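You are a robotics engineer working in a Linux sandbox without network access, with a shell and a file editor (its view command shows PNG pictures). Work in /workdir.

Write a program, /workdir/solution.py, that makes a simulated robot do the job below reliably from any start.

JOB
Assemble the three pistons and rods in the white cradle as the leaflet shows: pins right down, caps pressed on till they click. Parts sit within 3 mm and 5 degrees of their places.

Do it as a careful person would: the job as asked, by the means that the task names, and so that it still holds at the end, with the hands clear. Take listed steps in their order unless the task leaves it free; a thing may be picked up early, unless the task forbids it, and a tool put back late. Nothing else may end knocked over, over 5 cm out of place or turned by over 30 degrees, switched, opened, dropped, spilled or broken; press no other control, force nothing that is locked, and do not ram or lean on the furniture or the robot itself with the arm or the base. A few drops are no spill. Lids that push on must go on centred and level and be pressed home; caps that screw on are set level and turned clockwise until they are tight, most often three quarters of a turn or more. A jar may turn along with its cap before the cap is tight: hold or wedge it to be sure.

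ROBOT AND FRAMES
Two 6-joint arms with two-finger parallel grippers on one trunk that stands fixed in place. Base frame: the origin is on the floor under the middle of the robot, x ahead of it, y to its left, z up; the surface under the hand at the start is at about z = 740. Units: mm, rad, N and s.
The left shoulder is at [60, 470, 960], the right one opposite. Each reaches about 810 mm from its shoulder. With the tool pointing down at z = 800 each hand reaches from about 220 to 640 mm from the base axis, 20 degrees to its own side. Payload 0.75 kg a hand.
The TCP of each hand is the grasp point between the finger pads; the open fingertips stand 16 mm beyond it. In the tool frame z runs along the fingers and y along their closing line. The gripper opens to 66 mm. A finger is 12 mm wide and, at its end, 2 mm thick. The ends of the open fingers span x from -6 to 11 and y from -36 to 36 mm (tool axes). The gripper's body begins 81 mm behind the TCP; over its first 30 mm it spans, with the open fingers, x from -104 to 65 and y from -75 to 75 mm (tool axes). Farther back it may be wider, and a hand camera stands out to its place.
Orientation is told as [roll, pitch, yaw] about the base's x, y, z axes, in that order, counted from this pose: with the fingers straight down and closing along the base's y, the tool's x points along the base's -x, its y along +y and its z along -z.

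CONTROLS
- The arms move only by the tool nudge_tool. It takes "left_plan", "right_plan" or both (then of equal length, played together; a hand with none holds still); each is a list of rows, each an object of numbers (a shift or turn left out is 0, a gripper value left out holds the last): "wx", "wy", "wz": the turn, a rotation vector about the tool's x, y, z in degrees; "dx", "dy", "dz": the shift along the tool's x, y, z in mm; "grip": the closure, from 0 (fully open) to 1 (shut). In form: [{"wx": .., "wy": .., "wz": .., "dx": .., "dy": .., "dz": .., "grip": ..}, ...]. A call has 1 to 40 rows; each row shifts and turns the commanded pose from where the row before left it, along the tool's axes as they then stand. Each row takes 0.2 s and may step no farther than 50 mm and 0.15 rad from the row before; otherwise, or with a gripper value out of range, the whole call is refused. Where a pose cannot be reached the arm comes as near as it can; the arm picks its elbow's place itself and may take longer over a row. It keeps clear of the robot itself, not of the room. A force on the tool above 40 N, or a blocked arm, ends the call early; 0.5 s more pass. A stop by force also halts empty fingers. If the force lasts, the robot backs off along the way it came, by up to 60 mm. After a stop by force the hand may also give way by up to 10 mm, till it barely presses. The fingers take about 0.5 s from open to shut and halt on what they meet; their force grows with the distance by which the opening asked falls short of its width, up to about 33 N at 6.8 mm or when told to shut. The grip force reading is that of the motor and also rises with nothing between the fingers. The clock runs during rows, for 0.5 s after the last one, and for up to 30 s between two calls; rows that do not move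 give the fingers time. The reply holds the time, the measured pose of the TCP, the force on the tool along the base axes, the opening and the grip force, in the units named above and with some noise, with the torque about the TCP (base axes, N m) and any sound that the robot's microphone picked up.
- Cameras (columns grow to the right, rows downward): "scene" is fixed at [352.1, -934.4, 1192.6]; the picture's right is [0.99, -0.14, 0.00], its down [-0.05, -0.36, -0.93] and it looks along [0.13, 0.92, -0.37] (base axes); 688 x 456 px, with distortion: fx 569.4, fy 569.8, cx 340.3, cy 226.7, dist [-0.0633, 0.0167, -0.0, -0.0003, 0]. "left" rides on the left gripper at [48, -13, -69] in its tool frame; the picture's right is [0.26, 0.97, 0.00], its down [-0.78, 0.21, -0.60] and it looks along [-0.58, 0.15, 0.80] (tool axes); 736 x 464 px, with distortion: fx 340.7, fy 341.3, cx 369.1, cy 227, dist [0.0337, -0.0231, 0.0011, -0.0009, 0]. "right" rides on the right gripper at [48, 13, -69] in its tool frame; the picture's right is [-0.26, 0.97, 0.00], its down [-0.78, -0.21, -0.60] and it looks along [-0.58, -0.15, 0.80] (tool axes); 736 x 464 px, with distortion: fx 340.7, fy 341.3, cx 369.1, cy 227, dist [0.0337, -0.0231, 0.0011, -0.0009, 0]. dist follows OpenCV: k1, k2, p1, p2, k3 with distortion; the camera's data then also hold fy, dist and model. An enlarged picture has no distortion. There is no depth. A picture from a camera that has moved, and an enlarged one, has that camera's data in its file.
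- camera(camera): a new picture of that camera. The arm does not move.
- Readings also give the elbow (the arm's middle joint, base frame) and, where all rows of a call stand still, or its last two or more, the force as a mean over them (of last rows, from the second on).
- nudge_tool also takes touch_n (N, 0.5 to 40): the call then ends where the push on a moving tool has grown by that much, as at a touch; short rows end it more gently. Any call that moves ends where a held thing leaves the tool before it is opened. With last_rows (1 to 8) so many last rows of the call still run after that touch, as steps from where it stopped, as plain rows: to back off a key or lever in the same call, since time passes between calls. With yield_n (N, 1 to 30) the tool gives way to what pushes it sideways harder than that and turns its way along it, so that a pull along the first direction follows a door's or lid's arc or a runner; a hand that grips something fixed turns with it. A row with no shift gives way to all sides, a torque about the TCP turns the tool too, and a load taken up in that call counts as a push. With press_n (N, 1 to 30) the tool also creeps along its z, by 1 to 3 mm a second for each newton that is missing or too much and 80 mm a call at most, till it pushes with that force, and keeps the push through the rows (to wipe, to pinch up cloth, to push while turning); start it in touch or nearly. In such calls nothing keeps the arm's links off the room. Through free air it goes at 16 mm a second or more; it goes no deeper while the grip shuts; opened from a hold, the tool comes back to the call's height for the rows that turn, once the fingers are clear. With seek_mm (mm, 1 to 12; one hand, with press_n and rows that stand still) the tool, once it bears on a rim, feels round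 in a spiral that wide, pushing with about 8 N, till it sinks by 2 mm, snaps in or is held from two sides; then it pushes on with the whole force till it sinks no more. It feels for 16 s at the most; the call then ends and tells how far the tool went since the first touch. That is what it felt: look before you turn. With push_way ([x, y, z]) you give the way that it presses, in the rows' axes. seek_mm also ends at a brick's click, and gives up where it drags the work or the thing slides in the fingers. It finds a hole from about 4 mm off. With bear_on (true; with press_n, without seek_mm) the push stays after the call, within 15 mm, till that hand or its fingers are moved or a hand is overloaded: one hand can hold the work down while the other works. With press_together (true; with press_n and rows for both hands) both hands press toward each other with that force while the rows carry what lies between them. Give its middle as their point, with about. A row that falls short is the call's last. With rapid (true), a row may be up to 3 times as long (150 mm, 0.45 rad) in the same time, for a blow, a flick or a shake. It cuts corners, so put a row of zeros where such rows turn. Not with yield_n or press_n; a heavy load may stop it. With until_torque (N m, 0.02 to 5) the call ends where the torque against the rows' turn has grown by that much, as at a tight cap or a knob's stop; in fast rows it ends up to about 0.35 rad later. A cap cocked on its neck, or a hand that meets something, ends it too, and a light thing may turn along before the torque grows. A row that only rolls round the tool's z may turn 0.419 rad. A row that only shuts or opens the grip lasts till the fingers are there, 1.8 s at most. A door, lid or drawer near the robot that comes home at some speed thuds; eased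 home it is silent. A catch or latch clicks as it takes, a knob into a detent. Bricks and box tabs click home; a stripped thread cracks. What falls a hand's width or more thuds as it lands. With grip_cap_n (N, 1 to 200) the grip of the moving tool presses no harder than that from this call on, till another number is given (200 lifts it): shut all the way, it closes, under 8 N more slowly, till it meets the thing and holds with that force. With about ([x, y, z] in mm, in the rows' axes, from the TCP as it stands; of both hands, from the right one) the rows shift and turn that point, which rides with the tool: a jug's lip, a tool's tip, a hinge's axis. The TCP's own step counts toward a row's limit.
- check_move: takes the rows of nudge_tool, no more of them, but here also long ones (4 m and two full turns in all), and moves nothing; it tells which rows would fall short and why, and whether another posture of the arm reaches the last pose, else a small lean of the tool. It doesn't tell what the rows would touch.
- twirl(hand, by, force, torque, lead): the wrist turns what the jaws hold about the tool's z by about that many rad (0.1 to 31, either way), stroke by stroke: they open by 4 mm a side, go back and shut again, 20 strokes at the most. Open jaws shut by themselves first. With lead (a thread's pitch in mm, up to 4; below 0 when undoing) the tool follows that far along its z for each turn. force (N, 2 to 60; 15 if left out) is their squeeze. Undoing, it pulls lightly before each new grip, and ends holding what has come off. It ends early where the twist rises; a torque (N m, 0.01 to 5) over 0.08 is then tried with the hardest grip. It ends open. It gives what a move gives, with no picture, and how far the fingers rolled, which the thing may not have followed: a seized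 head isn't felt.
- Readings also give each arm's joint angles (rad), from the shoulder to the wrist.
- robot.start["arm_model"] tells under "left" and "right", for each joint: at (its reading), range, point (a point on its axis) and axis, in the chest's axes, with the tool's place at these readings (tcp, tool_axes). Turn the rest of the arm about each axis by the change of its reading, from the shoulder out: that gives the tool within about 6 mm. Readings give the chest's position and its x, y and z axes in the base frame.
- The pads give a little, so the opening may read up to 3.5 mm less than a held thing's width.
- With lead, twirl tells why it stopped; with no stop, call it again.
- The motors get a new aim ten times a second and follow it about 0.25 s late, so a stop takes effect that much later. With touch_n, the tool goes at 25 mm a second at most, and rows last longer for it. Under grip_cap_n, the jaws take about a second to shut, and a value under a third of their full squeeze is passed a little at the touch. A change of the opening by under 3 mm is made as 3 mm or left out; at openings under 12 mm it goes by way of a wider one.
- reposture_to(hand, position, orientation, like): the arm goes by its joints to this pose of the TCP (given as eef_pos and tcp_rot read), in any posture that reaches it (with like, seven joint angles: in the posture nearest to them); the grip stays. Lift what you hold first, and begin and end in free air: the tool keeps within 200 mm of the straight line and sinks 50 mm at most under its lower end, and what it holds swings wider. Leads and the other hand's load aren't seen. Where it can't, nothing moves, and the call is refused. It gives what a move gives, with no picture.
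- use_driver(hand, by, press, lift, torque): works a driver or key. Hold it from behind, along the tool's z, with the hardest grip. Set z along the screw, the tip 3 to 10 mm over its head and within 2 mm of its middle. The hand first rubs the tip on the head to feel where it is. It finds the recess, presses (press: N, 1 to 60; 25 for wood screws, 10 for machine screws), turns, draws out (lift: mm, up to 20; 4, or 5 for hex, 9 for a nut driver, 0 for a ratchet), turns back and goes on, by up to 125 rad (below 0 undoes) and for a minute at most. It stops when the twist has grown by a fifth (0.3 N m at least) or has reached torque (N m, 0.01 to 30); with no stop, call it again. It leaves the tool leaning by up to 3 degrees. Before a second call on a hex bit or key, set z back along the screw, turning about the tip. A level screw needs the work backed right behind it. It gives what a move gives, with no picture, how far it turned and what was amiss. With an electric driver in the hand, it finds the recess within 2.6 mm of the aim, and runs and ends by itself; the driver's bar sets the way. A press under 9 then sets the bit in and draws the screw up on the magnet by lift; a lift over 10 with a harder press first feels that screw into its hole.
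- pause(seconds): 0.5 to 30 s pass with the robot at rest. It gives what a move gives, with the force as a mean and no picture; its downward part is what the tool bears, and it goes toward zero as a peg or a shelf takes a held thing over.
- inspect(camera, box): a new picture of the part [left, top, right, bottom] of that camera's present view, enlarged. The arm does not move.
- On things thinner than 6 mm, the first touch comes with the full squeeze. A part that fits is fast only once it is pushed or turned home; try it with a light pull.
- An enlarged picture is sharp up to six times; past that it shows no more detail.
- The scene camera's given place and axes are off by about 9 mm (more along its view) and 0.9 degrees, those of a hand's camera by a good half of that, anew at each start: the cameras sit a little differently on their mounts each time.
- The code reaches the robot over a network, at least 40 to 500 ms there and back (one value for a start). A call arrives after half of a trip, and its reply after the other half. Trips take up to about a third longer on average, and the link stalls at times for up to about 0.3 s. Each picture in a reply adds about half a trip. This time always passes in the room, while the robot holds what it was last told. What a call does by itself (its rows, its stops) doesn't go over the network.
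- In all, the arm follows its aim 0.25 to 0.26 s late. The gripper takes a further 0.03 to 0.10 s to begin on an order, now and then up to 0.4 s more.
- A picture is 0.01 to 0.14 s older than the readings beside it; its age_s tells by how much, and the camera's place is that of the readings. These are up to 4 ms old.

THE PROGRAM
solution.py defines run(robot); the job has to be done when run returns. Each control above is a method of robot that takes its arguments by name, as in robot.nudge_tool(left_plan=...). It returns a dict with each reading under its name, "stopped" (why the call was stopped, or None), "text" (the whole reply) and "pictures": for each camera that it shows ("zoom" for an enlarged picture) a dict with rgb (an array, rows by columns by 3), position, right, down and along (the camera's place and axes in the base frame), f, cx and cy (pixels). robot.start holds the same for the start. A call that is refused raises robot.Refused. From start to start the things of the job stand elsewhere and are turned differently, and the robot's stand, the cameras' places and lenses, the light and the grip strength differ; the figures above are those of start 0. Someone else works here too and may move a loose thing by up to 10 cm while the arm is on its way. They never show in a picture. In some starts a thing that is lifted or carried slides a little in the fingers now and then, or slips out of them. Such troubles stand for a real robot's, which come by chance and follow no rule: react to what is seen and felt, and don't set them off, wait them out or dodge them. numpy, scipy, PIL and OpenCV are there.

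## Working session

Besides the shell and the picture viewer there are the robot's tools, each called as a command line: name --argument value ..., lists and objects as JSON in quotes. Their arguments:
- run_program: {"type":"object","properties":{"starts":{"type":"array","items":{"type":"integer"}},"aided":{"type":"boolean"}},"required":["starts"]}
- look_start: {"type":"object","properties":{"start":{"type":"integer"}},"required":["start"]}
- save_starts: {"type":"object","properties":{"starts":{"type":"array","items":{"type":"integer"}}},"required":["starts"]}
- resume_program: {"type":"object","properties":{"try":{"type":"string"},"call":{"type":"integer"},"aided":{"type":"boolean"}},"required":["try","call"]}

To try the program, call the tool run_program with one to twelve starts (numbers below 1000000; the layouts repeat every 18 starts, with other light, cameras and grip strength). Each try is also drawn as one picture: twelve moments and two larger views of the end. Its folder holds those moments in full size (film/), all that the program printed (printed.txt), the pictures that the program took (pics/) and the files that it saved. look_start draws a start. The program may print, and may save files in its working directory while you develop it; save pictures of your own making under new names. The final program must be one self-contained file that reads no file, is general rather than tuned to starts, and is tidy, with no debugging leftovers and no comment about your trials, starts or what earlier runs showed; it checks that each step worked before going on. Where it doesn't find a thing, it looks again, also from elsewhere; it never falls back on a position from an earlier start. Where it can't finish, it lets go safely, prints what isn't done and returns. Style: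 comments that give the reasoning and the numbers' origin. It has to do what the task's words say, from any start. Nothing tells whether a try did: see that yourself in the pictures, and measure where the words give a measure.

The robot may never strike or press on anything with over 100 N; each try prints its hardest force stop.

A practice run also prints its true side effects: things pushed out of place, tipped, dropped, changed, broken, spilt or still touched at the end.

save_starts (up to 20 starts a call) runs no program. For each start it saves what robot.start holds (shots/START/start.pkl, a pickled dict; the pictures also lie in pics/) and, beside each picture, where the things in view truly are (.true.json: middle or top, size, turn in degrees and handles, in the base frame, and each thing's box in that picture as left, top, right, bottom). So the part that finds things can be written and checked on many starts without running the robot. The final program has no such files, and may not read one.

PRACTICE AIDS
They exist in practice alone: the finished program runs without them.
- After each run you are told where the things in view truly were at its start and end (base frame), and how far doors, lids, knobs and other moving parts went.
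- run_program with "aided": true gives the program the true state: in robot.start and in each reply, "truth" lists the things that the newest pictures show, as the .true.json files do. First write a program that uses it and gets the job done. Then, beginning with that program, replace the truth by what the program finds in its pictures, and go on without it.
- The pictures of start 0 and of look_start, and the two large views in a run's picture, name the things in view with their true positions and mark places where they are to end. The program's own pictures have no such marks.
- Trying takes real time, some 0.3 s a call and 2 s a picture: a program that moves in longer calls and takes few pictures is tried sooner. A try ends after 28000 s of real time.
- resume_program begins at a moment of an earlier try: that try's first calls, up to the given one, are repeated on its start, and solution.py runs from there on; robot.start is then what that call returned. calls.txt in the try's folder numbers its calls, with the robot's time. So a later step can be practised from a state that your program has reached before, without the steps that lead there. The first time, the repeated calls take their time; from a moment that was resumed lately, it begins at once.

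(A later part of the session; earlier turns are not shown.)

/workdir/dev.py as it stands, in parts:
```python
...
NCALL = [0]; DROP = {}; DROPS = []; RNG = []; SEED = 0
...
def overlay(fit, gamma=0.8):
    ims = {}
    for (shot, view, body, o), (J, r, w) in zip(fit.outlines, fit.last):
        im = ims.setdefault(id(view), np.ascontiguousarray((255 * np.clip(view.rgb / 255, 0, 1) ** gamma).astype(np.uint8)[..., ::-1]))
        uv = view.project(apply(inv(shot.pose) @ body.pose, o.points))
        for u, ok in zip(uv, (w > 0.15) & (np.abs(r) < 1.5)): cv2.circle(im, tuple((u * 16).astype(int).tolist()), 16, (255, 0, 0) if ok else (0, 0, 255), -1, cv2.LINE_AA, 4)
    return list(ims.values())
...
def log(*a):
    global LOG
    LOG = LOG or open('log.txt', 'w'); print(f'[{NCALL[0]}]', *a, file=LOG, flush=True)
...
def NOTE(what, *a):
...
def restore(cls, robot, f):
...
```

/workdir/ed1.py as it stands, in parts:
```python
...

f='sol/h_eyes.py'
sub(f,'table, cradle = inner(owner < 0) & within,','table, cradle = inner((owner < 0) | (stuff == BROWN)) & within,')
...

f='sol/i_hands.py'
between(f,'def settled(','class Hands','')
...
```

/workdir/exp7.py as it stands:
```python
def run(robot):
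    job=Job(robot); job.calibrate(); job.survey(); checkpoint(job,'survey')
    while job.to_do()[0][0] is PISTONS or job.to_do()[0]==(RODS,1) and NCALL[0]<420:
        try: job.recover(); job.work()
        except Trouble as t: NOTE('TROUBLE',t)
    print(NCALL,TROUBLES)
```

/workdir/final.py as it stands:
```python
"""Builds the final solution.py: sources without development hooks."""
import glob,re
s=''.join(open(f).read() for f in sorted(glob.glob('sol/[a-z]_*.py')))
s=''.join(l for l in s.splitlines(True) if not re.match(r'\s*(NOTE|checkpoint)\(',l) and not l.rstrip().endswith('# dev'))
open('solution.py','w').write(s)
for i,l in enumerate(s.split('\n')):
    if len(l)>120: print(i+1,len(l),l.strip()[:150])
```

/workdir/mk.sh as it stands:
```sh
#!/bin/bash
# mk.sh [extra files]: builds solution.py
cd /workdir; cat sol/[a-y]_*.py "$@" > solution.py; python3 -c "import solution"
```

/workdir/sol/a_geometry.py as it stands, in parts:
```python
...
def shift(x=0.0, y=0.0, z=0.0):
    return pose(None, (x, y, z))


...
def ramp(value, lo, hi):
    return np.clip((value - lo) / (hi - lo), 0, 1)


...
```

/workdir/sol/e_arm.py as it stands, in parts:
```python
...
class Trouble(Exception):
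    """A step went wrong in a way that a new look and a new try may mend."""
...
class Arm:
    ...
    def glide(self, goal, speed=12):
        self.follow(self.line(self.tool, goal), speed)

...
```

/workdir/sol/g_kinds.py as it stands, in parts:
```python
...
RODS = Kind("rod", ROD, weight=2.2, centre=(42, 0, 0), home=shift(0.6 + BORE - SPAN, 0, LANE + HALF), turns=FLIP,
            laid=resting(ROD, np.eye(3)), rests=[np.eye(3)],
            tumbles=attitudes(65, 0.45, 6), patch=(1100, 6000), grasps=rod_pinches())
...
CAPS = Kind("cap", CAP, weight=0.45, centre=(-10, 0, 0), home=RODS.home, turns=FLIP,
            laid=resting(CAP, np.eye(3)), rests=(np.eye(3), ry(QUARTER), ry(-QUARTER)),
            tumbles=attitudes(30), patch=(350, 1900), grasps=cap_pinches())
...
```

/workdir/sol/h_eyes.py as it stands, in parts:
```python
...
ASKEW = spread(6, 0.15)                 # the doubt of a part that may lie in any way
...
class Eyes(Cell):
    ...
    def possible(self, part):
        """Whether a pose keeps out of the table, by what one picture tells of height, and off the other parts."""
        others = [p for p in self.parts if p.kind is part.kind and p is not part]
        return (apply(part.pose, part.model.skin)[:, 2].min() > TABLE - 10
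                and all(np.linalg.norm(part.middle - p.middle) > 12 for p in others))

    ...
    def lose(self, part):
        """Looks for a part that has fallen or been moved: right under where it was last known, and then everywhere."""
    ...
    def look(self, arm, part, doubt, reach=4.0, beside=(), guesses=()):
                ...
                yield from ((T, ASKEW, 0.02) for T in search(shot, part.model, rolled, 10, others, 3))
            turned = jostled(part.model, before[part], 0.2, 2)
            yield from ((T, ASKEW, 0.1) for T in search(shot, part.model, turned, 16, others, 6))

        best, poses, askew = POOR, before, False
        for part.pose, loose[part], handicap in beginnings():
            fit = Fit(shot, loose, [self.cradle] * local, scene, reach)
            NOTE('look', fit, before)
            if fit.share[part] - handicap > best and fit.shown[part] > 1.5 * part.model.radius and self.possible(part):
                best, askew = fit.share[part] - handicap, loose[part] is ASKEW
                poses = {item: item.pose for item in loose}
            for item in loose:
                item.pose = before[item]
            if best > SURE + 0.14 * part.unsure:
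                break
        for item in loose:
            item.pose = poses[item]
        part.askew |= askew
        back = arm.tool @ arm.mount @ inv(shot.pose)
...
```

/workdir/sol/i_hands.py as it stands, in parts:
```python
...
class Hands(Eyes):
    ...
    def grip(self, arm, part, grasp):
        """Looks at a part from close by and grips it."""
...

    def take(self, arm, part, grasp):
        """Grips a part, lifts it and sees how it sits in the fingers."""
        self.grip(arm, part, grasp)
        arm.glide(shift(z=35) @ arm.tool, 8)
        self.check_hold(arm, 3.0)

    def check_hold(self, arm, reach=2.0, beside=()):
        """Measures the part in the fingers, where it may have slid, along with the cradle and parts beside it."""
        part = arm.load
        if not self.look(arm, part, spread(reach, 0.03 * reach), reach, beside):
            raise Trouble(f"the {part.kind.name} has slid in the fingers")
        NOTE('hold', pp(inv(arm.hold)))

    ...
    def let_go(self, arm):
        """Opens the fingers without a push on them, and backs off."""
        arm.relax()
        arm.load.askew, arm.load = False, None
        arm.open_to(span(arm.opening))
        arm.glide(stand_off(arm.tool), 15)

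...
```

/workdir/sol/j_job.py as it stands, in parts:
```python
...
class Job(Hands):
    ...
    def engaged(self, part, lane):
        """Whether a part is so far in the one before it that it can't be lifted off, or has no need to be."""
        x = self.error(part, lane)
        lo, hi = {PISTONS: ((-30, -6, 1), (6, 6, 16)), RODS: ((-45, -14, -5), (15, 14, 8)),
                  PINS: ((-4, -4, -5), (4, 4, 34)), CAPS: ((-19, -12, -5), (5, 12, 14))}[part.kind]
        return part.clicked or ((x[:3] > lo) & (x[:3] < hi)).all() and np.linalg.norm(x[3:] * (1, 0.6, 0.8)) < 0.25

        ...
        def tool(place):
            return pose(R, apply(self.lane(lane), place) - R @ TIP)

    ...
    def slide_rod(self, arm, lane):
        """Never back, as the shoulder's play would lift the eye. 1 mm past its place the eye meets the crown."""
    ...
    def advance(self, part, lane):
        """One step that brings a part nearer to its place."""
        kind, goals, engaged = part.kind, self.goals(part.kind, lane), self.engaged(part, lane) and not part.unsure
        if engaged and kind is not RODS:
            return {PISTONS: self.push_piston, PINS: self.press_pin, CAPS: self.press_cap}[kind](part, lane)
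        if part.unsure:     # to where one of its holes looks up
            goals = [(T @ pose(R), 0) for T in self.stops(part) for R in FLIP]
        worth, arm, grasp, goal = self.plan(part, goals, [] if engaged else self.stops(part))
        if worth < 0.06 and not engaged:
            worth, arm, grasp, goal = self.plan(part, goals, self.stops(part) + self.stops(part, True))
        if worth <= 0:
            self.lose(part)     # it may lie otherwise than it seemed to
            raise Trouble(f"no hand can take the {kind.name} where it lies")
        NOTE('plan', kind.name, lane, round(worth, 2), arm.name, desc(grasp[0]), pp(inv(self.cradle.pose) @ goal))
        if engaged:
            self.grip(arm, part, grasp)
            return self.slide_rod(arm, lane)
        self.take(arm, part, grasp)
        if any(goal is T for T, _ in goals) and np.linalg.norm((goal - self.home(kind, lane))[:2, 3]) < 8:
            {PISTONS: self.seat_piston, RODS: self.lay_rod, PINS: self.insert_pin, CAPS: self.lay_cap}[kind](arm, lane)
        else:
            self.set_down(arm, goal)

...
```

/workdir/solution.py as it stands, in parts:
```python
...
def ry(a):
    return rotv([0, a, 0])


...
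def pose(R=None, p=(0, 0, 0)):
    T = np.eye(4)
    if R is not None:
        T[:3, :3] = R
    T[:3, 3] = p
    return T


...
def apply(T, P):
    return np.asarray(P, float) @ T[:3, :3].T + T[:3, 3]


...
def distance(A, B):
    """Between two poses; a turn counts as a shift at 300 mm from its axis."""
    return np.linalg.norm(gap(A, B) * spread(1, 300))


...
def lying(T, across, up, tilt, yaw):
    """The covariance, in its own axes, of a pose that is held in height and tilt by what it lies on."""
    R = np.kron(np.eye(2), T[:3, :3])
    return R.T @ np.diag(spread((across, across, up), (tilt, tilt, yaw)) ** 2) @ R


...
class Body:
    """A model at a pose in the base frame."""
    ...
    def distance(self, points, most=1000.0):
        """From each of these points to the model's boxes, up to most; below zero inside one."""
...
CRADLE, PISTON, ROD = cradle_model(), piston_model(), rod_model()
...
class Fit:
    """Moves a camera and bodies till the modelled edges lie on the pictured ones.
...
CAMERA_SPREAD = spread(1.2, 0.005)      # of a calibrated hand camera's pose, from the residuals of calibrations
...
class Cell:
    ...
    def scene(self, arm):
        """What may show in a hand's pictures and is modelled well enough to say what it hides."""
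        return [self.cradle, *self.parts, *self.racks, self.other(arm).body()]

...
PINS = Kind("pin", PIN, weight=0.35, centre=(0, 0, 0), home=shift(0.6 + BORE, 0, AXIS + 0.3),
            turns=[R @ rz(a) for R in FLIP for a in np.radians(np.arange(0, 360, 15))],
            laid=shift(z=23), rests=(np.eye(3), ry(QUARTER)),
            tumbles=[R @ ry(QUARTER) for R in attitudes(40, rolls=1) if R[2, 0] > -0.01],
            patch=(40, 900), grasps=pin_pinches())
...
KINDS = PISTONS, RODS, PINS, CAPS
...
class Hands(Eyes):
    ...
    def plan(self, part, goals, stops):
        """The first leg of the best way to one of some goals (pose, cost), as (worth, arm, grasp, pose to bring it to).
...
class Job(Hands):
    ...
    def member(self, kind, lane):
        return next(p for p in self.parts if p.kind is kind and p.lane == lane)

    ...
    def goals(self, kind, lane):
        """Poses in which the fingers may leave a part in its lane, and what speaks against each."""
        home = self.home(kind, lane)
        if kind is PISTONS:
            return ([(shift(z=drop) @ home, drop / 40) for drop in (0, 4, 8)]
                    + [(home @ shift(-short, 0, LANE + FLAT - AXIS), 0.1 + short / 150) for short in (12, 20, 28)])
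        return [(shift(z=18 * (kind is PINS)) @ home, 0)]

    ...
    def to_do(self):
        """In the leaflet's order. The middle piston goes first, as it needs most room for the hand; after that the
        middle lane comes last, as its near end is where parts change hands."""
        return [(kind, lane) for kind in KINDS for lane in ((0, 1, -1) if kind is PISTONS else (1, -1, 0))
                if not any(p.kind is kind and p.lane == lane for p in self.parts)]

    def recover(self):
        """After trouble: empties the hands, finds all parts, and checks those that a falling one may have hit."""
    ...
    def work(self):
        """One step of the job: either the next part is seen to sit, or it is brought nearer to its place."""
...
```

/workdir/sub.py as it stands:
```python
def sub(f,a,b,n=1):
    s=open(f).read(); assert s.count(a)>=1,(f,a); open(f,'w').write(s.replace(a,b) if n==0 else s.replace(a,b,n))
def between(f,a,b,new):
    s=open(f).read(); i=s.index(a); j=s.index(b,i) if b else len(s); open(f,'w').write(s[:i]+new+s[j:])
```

```bash
cd /workdir; ./mk.sh dev.py exp7.py && grep -n "^ROD = " -B14 -A8 sol/c_models.py | cut -d- -f2- ; grep -n "def distance" -A14 sol/b_*.py | cut -d- -f2- | tail -32; python3 - <<'E'
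from sub import *
sub('t59.py',"    rng=np","""    shot.pose=b[2]; f=Fit(shot,{shot:CAMERA_SPREAD,rod:lying(rod.pose,3,.25,.003,.02)},[job.cradle],job.scene(0),3); cv2.imwrite(f'/tmp/ov{ns[0]}.png',overlay(f)[1])
    rng=np""")
E
python3 t59.py >/dev/null; cp final_v5.py solution.py; python3 -c "
import cv2,numpy as np
a=cv2.imread('/tmp/ov399.png')[:400,150:430]; b=cv2.imread('runs/067_start208/pics/400_zoom.png')[:400,150:430]
cv2.imwrite('/tmp/m.png',cv2.resize(np.hstack([a,(255*(b/255)**.6).astype(np.uint8)]),None,fx=2,fy=2,interpolation=cv2.INTER_CUBIC))"
```

```text
119:    def distance(self, points, most=1000.0):
        """From each of these points to the model's boxes, up to most; below zero inside one."""
        P, (lo, hi) = apply(inv(self.pose), points), self.model.boxes.transpose(1, 0, 2)
        near = ((P > lo.min(0) - most) & (P < hi.max(0) + most)).all(-1)
        out = np.maximum(lo - P[near][:, None], P[near][:, None] - hi)
        least = np.full(near.shape, float(most))
        least[near] = (np.linalg.norm(np.maximum(out, 0), axis=2) + np.minimum(out.max(2), 0)).min(1, initial=most)
        return least
```

View /tmp/m.png

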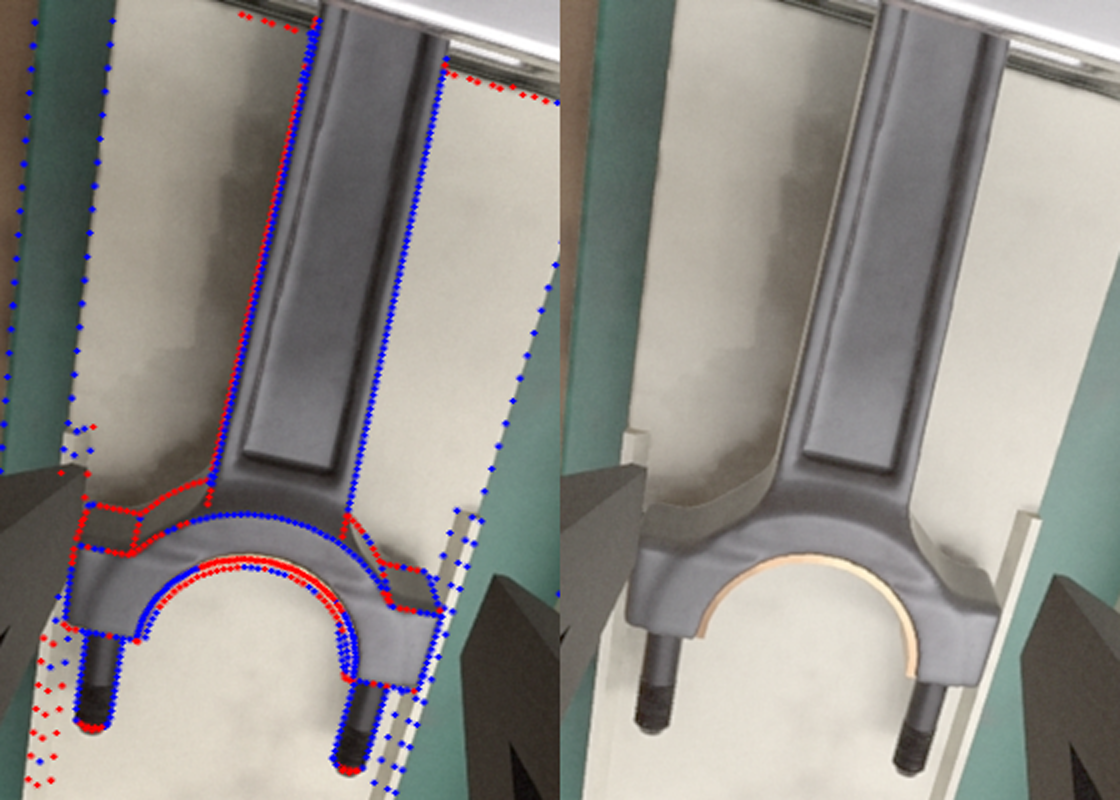

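```bash
cd /workdir && grep -n "self.take(" sol/*.py; ./mk.sh dev.py exp7.py; python3 - <<'E'
from solution import *
import re,glob
c=Body(CRADLE,np.eye(4))
for k in KINDS: print(k.name,'sink at home',-c.distance(apply(k.home,k.model.skin)).min().round(1))
R={}
for f in glob.glob('runs/0[56]*/log.txt'):
    L=[l for l in open(f) if ' look ' in l and 'cradle' not in l or ' shut ' in l or ' hold ' in l]
    for a,b,c in zip(L,L[1:],L[2:]):
        if ' shut ' in b and ' look ' in a and ' look ' in c and a.split()[2]==c.split()[2] and int(c[1:].split(']')[0])-int(b[1:].split(']')[0])<=3:
            z=lambda l: float(re.findall(r'\[([^\]]*)\]',l)[1].split()[2]); sh=lambda l: float(l.split('share ')[1][:4])
            if min(sh(a),sh(c))>0.6: R.setdefault(a.split()[2],[]).append((round(z(c)-z(a),1),f[5:17],b.split()[0]))
for k,v in R.items(): v.sort(); print(k,len(v),v[:4],np.percentile([x[0] for x in v],[1,5,50,95]))
E
cp final_v5.py solution.py
```

```text
sol/j_job.py:355:        self.take(arm, part, grasp)
piston sink at home 10.5
rod sink at home 0.0
pin sink at home 9.4
cap sink at home -0.0
piston 146 [(30.5, '066_start190', '[288]'), (30.6, '055_start156', '[241]'), (30.9, '057_start164', '[122]'), (31.7, '062_start186', '[300]')] [30.73 32.75 36.7  39.48]
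rod 120 [(-0.8, '060_start175', '[518]'), (-0.2, '062_start189', '[484]'), (-0.1, '061_start175', '[877]'), (0.0, '054_start148', '[459]')] [-0.18  0.4  34.2  36.91]
pin 133 [(30.1, '062_start178', '[703]'), (31.8, '055_start155', '[610]'), (31.9, '055_start158', '[623]'), (32.3, '055_start159', '[710]')] [31.83 32.68 35.5  37.94]
cap 93 [(30.1, '055_start158', '[695]'), (30.4, '062_start188', '[752]'), (31.2, '054_start153', '[732]'), (32.1, '055_start155', '[754]')] [30.38 32.82 36.9  39.44]
```

```bash
cd /workdir && python3 - <<'E'
from sub import *
between('sol/h_eyes.py',"            if fit.share[part] - handicap > best","                poses = {item","""            # A rod or cap may match more edges where it would be sunk in a lane; true poses keep within 2 mm of it.
            sunk = -self.cradle.distance(apply(part.pose, part.model.skin)).min() * (part.kind in (RODS, CAPS))
            merit = fit.share[part] - handicap - 0.1 * ramp(sunk, 2, 5)
            if merit > best and fit.shown[part] > 1.5 * part.model.radius and self.possible(part):
                best, askew = merit, loose[part] is ASKEW
""")
between('sol/i_hands.py',"    def take(self","    def check_hold",'''    def lift(self, arm):
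        """Lifts what has been gripped and sees how it sits in the fingers. A free part rises by 30 mm at least."""
        part = arm.load
        arm.glide(shift(z=35) @ arm.source, 8)
        if arm.tool[2, 3] - arm.source[2, 3] < 23:
            arm.glide(arm.source, 8)
            self.let_go(arm)
            self.lose(part)
            raise Trouble(f"the {part.kind.name} is caught on something")
        self.check_hold(arm, 3.0)

''')
between('sol/j_job.py',"        if engaged:\n            self.grip","        if any(goal is T","""        self.grip(arm, part, grasp)
        if engaged or self.engaged(part, lane):     # the look from close by may be the first to show it
            return self.slide_rod(arm, lane) if kind is RODS else self.let_go(arm)
        self.lift(arm)
""")
sub('sol/j_job.py',"self.engaged(part, lane) and not part.unsure\n","self.engaged(part, lane)\n")
sub('sol/j_job.py',"""        return part.clicked or ((x[:3] > lo) & (x[:3] < hi)).all() and np.linalg.norm(x[3:] * (1, 0.6, 0.8)) < 0.25""",
"""        inside = ((x[:3] > lo) & (x[:3] < hi)).all() and np.linalg.norm(x[3:] * (1, 0.6, 0.8)) < 0.25
        return part.clicked or inside and not part.unsure""")
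sub('sol/j_job.py',"RODS: ((-45, -14, -5)","RODS: ((-45, -14, -10)")
sub('sol/j_job.py',"CAPS: ((-19, -12, -5)","CAPS: ((-19, -12, -10)")
E
grep -n "engaged(" sol/*.py; grep -n "def ramp" -A3 sol/*.py; grep -n "\.source" sol/*.py; ./mk.sh dev.py exp7.py; python3 t59.py | cut -c1-150; diff sol/j_job.py sol_bak11/j_job.py; ls runs/075_start208/*.pkl | grep ck_
```

```text
sol/j_job.py:45:    def engaged(self, part, lane):
sol/j_job.py:341:        kind, goals, engaged = part.kind, self.goals(part.kind, lane), self.engaged(part, lane)
sol/j_job.py:354:        if engaged or self.engaged(part, lane):     # the look from close by may be the first to show it
sol/a_geometry.py:100:def ramp(value, lo, hi):
sol/a_geometry.py-101-    return np.clip((value - lo) / (hi - lo), 0, 1)
sol/a_geometry.py-102-
sol/a_geometry.py-103-
sol/e_arm.py:32:        self.source = None                                  # the tool's pose when it gripped that part
sol/i_hands.py:110:        arm.source = arm.tool
sol/i_hands.py:117:        arm.glide(shift(z=35) @ arm.source, 8)
sol/i_hands.py:118:        if arm.tool[2, 3] - arm.source[2, 3] < 23:
sol/i_hands.py:119:            arm.glide(arm.source, 8)
sol/i_hands.py:177:                at = arm.source @ arm.hold       # if the hand has no better place, back where it came from
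by the arm [591.5 117.5 933.3] [149.2  -4.  -69.9]
camera (np.float64(0.7181826868381218), np.float64(0.5885260904564719)) [593.4 119.8 932.3] [148.2  -4.1 -70.7]
True [0.6  0.6  0.47 0.65 0.61 0.71 0.59 0.38] [ 0.17 -0.8   0.19 -0.02 -0.04 -0.44] sits True engaged True False
True [0.6  0.6  0.61 0.48 0.45 0.72 0.46 0.7 ] [ 1.84 -0.83  0.18 -0.01 -0.03 -0.47] sits True engaged True False
True [0.59 0.59 0.51 0.61 0.71 0.28 0.7  0.37] [ 0.24 -0.84  0.15 -0.01 -0.03 -0.41] sits True engaged True False
True [0.61 0.61 0.61 0.31 0.71 0.45 0.39 0.61] [ 0.28 -0.66  0.16 -0.02 -0.04 -0.25] sits True engaged True False
True [0.61 0.61 0.72 0.65 0.35 0.61 0.47 0.46] [ 1.05 -0.66  0.14 -0.02 -0.04 -0.23] sits True engaged True False
True [0.61 0.61 0.61 0.62 0.71 0.46 0.58 0.3 ] [ 0.96 -0.66  0.14 -0.02 -0.03 -0.26] sits True engaged True False
by the arm [575.9 103.2 931.3] [154.3  -1.6 -70. ]
camera (np.float64(0.7014962642361048), np.float64(0.3299093943028198)) [568.  104.6 930.8] [153.8  -1.8 -70.4]
True [0.35 0.63 0.63 0.56 0.61 0.58 0.47] [-6.24 -0.44  1.82 -0.73 -0.25 -0.28] sits False engaged True True
True [0.35 0.64 0.56 0.62 0.62 0.36 0.65] [-6.27 -0.24  1.46  0.04 -0.08 -0.23] sits False engaged True True
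True [0.36 0.63 0.54 0.63 0.49 0.65 0.5 ] [-7.21 -0.55  0.75 -0.77  0.2  -0.29] sits False engaged True True
True [0.62 0.62 0.6  0.58 0.65 0.56 0.57] [ 0.79 -0.41  1.27  0.08 -0.09 -0.13] sits True engaged True False
True [0.63 0.63 0.59 0.64 0.47 0.58 0.61] [ 0.85 -0.25  1.21  0.02 -0.06 -0.09] sits True engaged True False
True [0.62 0.62 0.6  0.58 0.48 0.61 0.56] [ 0.86 -0.46  1.19  0.08 -0.08 -0.14] sits True engaged True False
48,51c48,50
<         lo, hi = {PISTONS: ((-30, -6, 1), (6, 6, 16)), RODS: ((-45, -14, -10), (15, 14, 8)),
<                   PINS: ((-4, -4, -5), (4, 4, 34)), CAPS: ((-19, -12, -10), (5, 12, 14))}[part.kind]
<         inside = ((x[:3] > lo) & (x[:3] < hi)).all() and np.linalg.norm(x[3:] * (1, 0.6, 0.8)) < 0.25
<         return part.clicked or inside and not part.unsure
---
>         lo, hi = {PISTONS: ((-30, -6, 1), (6, 6, 16)), RODS: ((-45, -14, -5), (15, 14, 8)),
>                   PINS: ((-4, -4, -5), (4, 4, 34)), CAPS: ((-19, -12, -5), (5, 12, 14))}[part.kind]
>         return part.clicked or ((x[:3] > lo) & (x[:3] < hi)).all() and np.linalg.norm(x[3:] * (1, 0.6, 0.8)) < 0.25
341c340
<         kind, goals, engaged = part.kind, self.goals(part.kind, lane), self.engaged(part, lane)
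---
>         kind, goals, engaged = part.kind, self.goals(part.kind, lane), self.engaged(part, lane) and not part.unsure
353,356c352,355
<         self.grip(arm, part, grasp)
<         if engaged or self.engaged(part, lane):     # the look from close by may be the first to show it
<             return self.slide_rod(arm, lane) if kind is RODS else self.let_go(arm)
<         self.lift(arm)
---
>         if engaged:
>             self.grip(arm, part, grasp)
>             return self.slide_rod(arm, lane)
>         self.take(arm, part, grasp)
384,385c383
<             self.searches += 1
<             self.comb(self.cradle.middle, self.searches)
---
>             self.comb(self.cradle.middle)
runs/075_start208/ck_0084_survey.pkl
runs/075_start208/ck_0171_piston0.pkl
runs/075_start208/ck_0210_piston1.pkl
runs/075_start208/ck_0278_piston-1.pkl
runs/075_start208/ck_0368_rod1.pkl
```

```bash
cd /workdir && cat > exp8.py <<'E'
def run(robot):
    job=restore(Job,robot,'/workdir/runs/075_start208/ck_0368_rod1.pkl')
    def finish(tag):
        for i in range(6):
            if job.to_do()[0]!=(RODS,1): break
            try: job.recover(); job.work()
            except Trouble as t: NOTE('TROUBLE',t)
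        print(tag,NCALL,'steps',i,TROUBLES)
    rod=job.member(RODS,1); rod.lane=None; rod.pose=rod.pose@pose(ry(0.14*np.sign(rod.pose[2,2]))); rod.askew=True
    print('believed engaged',job.engaged(rod,1)); finish('recheck')
    rod=job.member(RODS,1); rod.lane=None
    _,arm,grasp,_=job.plan(rod,job.goals(RODS,1),[]); job.grip(arm,rod,grasp)
    try: job.lift(arm); print('lifted')
    except Trouble as t: print('lift:',t)
    finish('caught')
    for k in range(3):
        cap=next(p for p in job.parts if p.kind is (CAPS,PINS,CAPS)[k]); job.parts.remove(cap); n=NCALL[0]
        try: job.recover(); print('search',job.searches,'calls',NCALL[0]-n,'off',job.parts[-1].middle-cap.middle)
        except Trouble as t: print('search',t)
E
./mk.sh dev.py exp8.py
```

```text
(no output)
```

resume_program --try "075_start208" --call 368

```text
start 208: the program ran to its end; ended at 1653 s after 403 calls; force stops 0; side effects: none; picture: runs/076_start208/film.png
truly, at the start (base frame, mm): piston middle [578.0, 402.0, 779.0], turned -84.0 degrees; connecting rod middle [607.0, -187.0, 748.0], turned -84.0 degrees; gudgeon pin middle [451.0, 328.0, 763.0], turned -84.0 degrees; piston middle [587.0, 313.0, 779.0], turned -84.0 degrees; connecting rod middle [676.0, -263.0, 748.0], turned -75.0 degrees; gudgeon pin middle [455.0, 280.0, 763.0], turned -84.0 degrees; piston middle [595.0, 223.0, 779.0], turned -84.0 degrees; connecting rod middle [633.0, -403.0, 748.0], turned -120.0 degrees; gudgeon pin middle [460.0, 232.0, 763.0], turned -84.0 degrees; big-end cap middle [394.0, -94.0, 748.0], turned -74.0 degrees; big-end cap middle [437.0, -275.0, 748.0], turned -59.0 degrees; big-end cap middle [501.0, -288.0, 748.0], turned -55.0 degrees
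truly, at the end (base frame, mm): piston middle [645.0, -73.0, 779.0], turned -84.0 degrees; connecting rod middle [566.0, 100.0, 778.0], turned -85.0 degrees; gudgeon pin middle [451.0, 328.0, 763.0], turned -84.0 degrees; piston middle [628.0, 106.0, 779.0], turned -84.0 degrees; connecting rod middle [676.0, -263.0, 748.0], turned -75.0 degrees; gudgeon pin middle [455.0, 280.0, 763.0], turned -84.0 degrees; piston middle [636.0, 17.0, 779.0], turned -85.0 degrees; connecting rod middle [633.0, -403.0, 748.0], turned -120.0 degrees; gudgeon pin middle [460.0, 232.0, 763.0], turned -84.0 degrees; big-end cap middle [394.0, -94.0, 748.0], turned -74.0 degrees; big-end cap middle [437.0, -275.0, 748.0], turned -59.0 degrees; big-end cap middle [501.0, -288.0, 748.0], turned -55.0 degrees
believed engaged False
recheck [395] steps 2 []
lift: the rod is caught on something
caught [472] steps 2 []
search 1 calls 92 off [ 0.77 -0.28 -0.75]
search 2 calls 106 off [ 0.49  0.18 -0.25]
search 3 calls 101 off [ 1.92 -0.18 -1.4 ]
```

```bash
cd /workdir && python3 final.py && grep -c "NOTE\|checkpoint\|pickle\|truth" solution.py; wc solution.py; python3 -c "import solution" && cp solution.py final_v6.py && cp -r sol sol_bak12 && md5sum solution.py; grep -n -i "start [0-9]\|trial\|run [0-9]\|debug\|print(" solution.py
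```

```text
0
  2165  15537 114969 solution.py
c0e5a3e84c0f815206bb0df56581e739  solution.py
2161:        print(f"Stopped: {trouble}.")
2165:    print(f"Not done: {', '.join(undone)}." if undone else "All twelve parts were seen to sit, and each cap clicked.")
```

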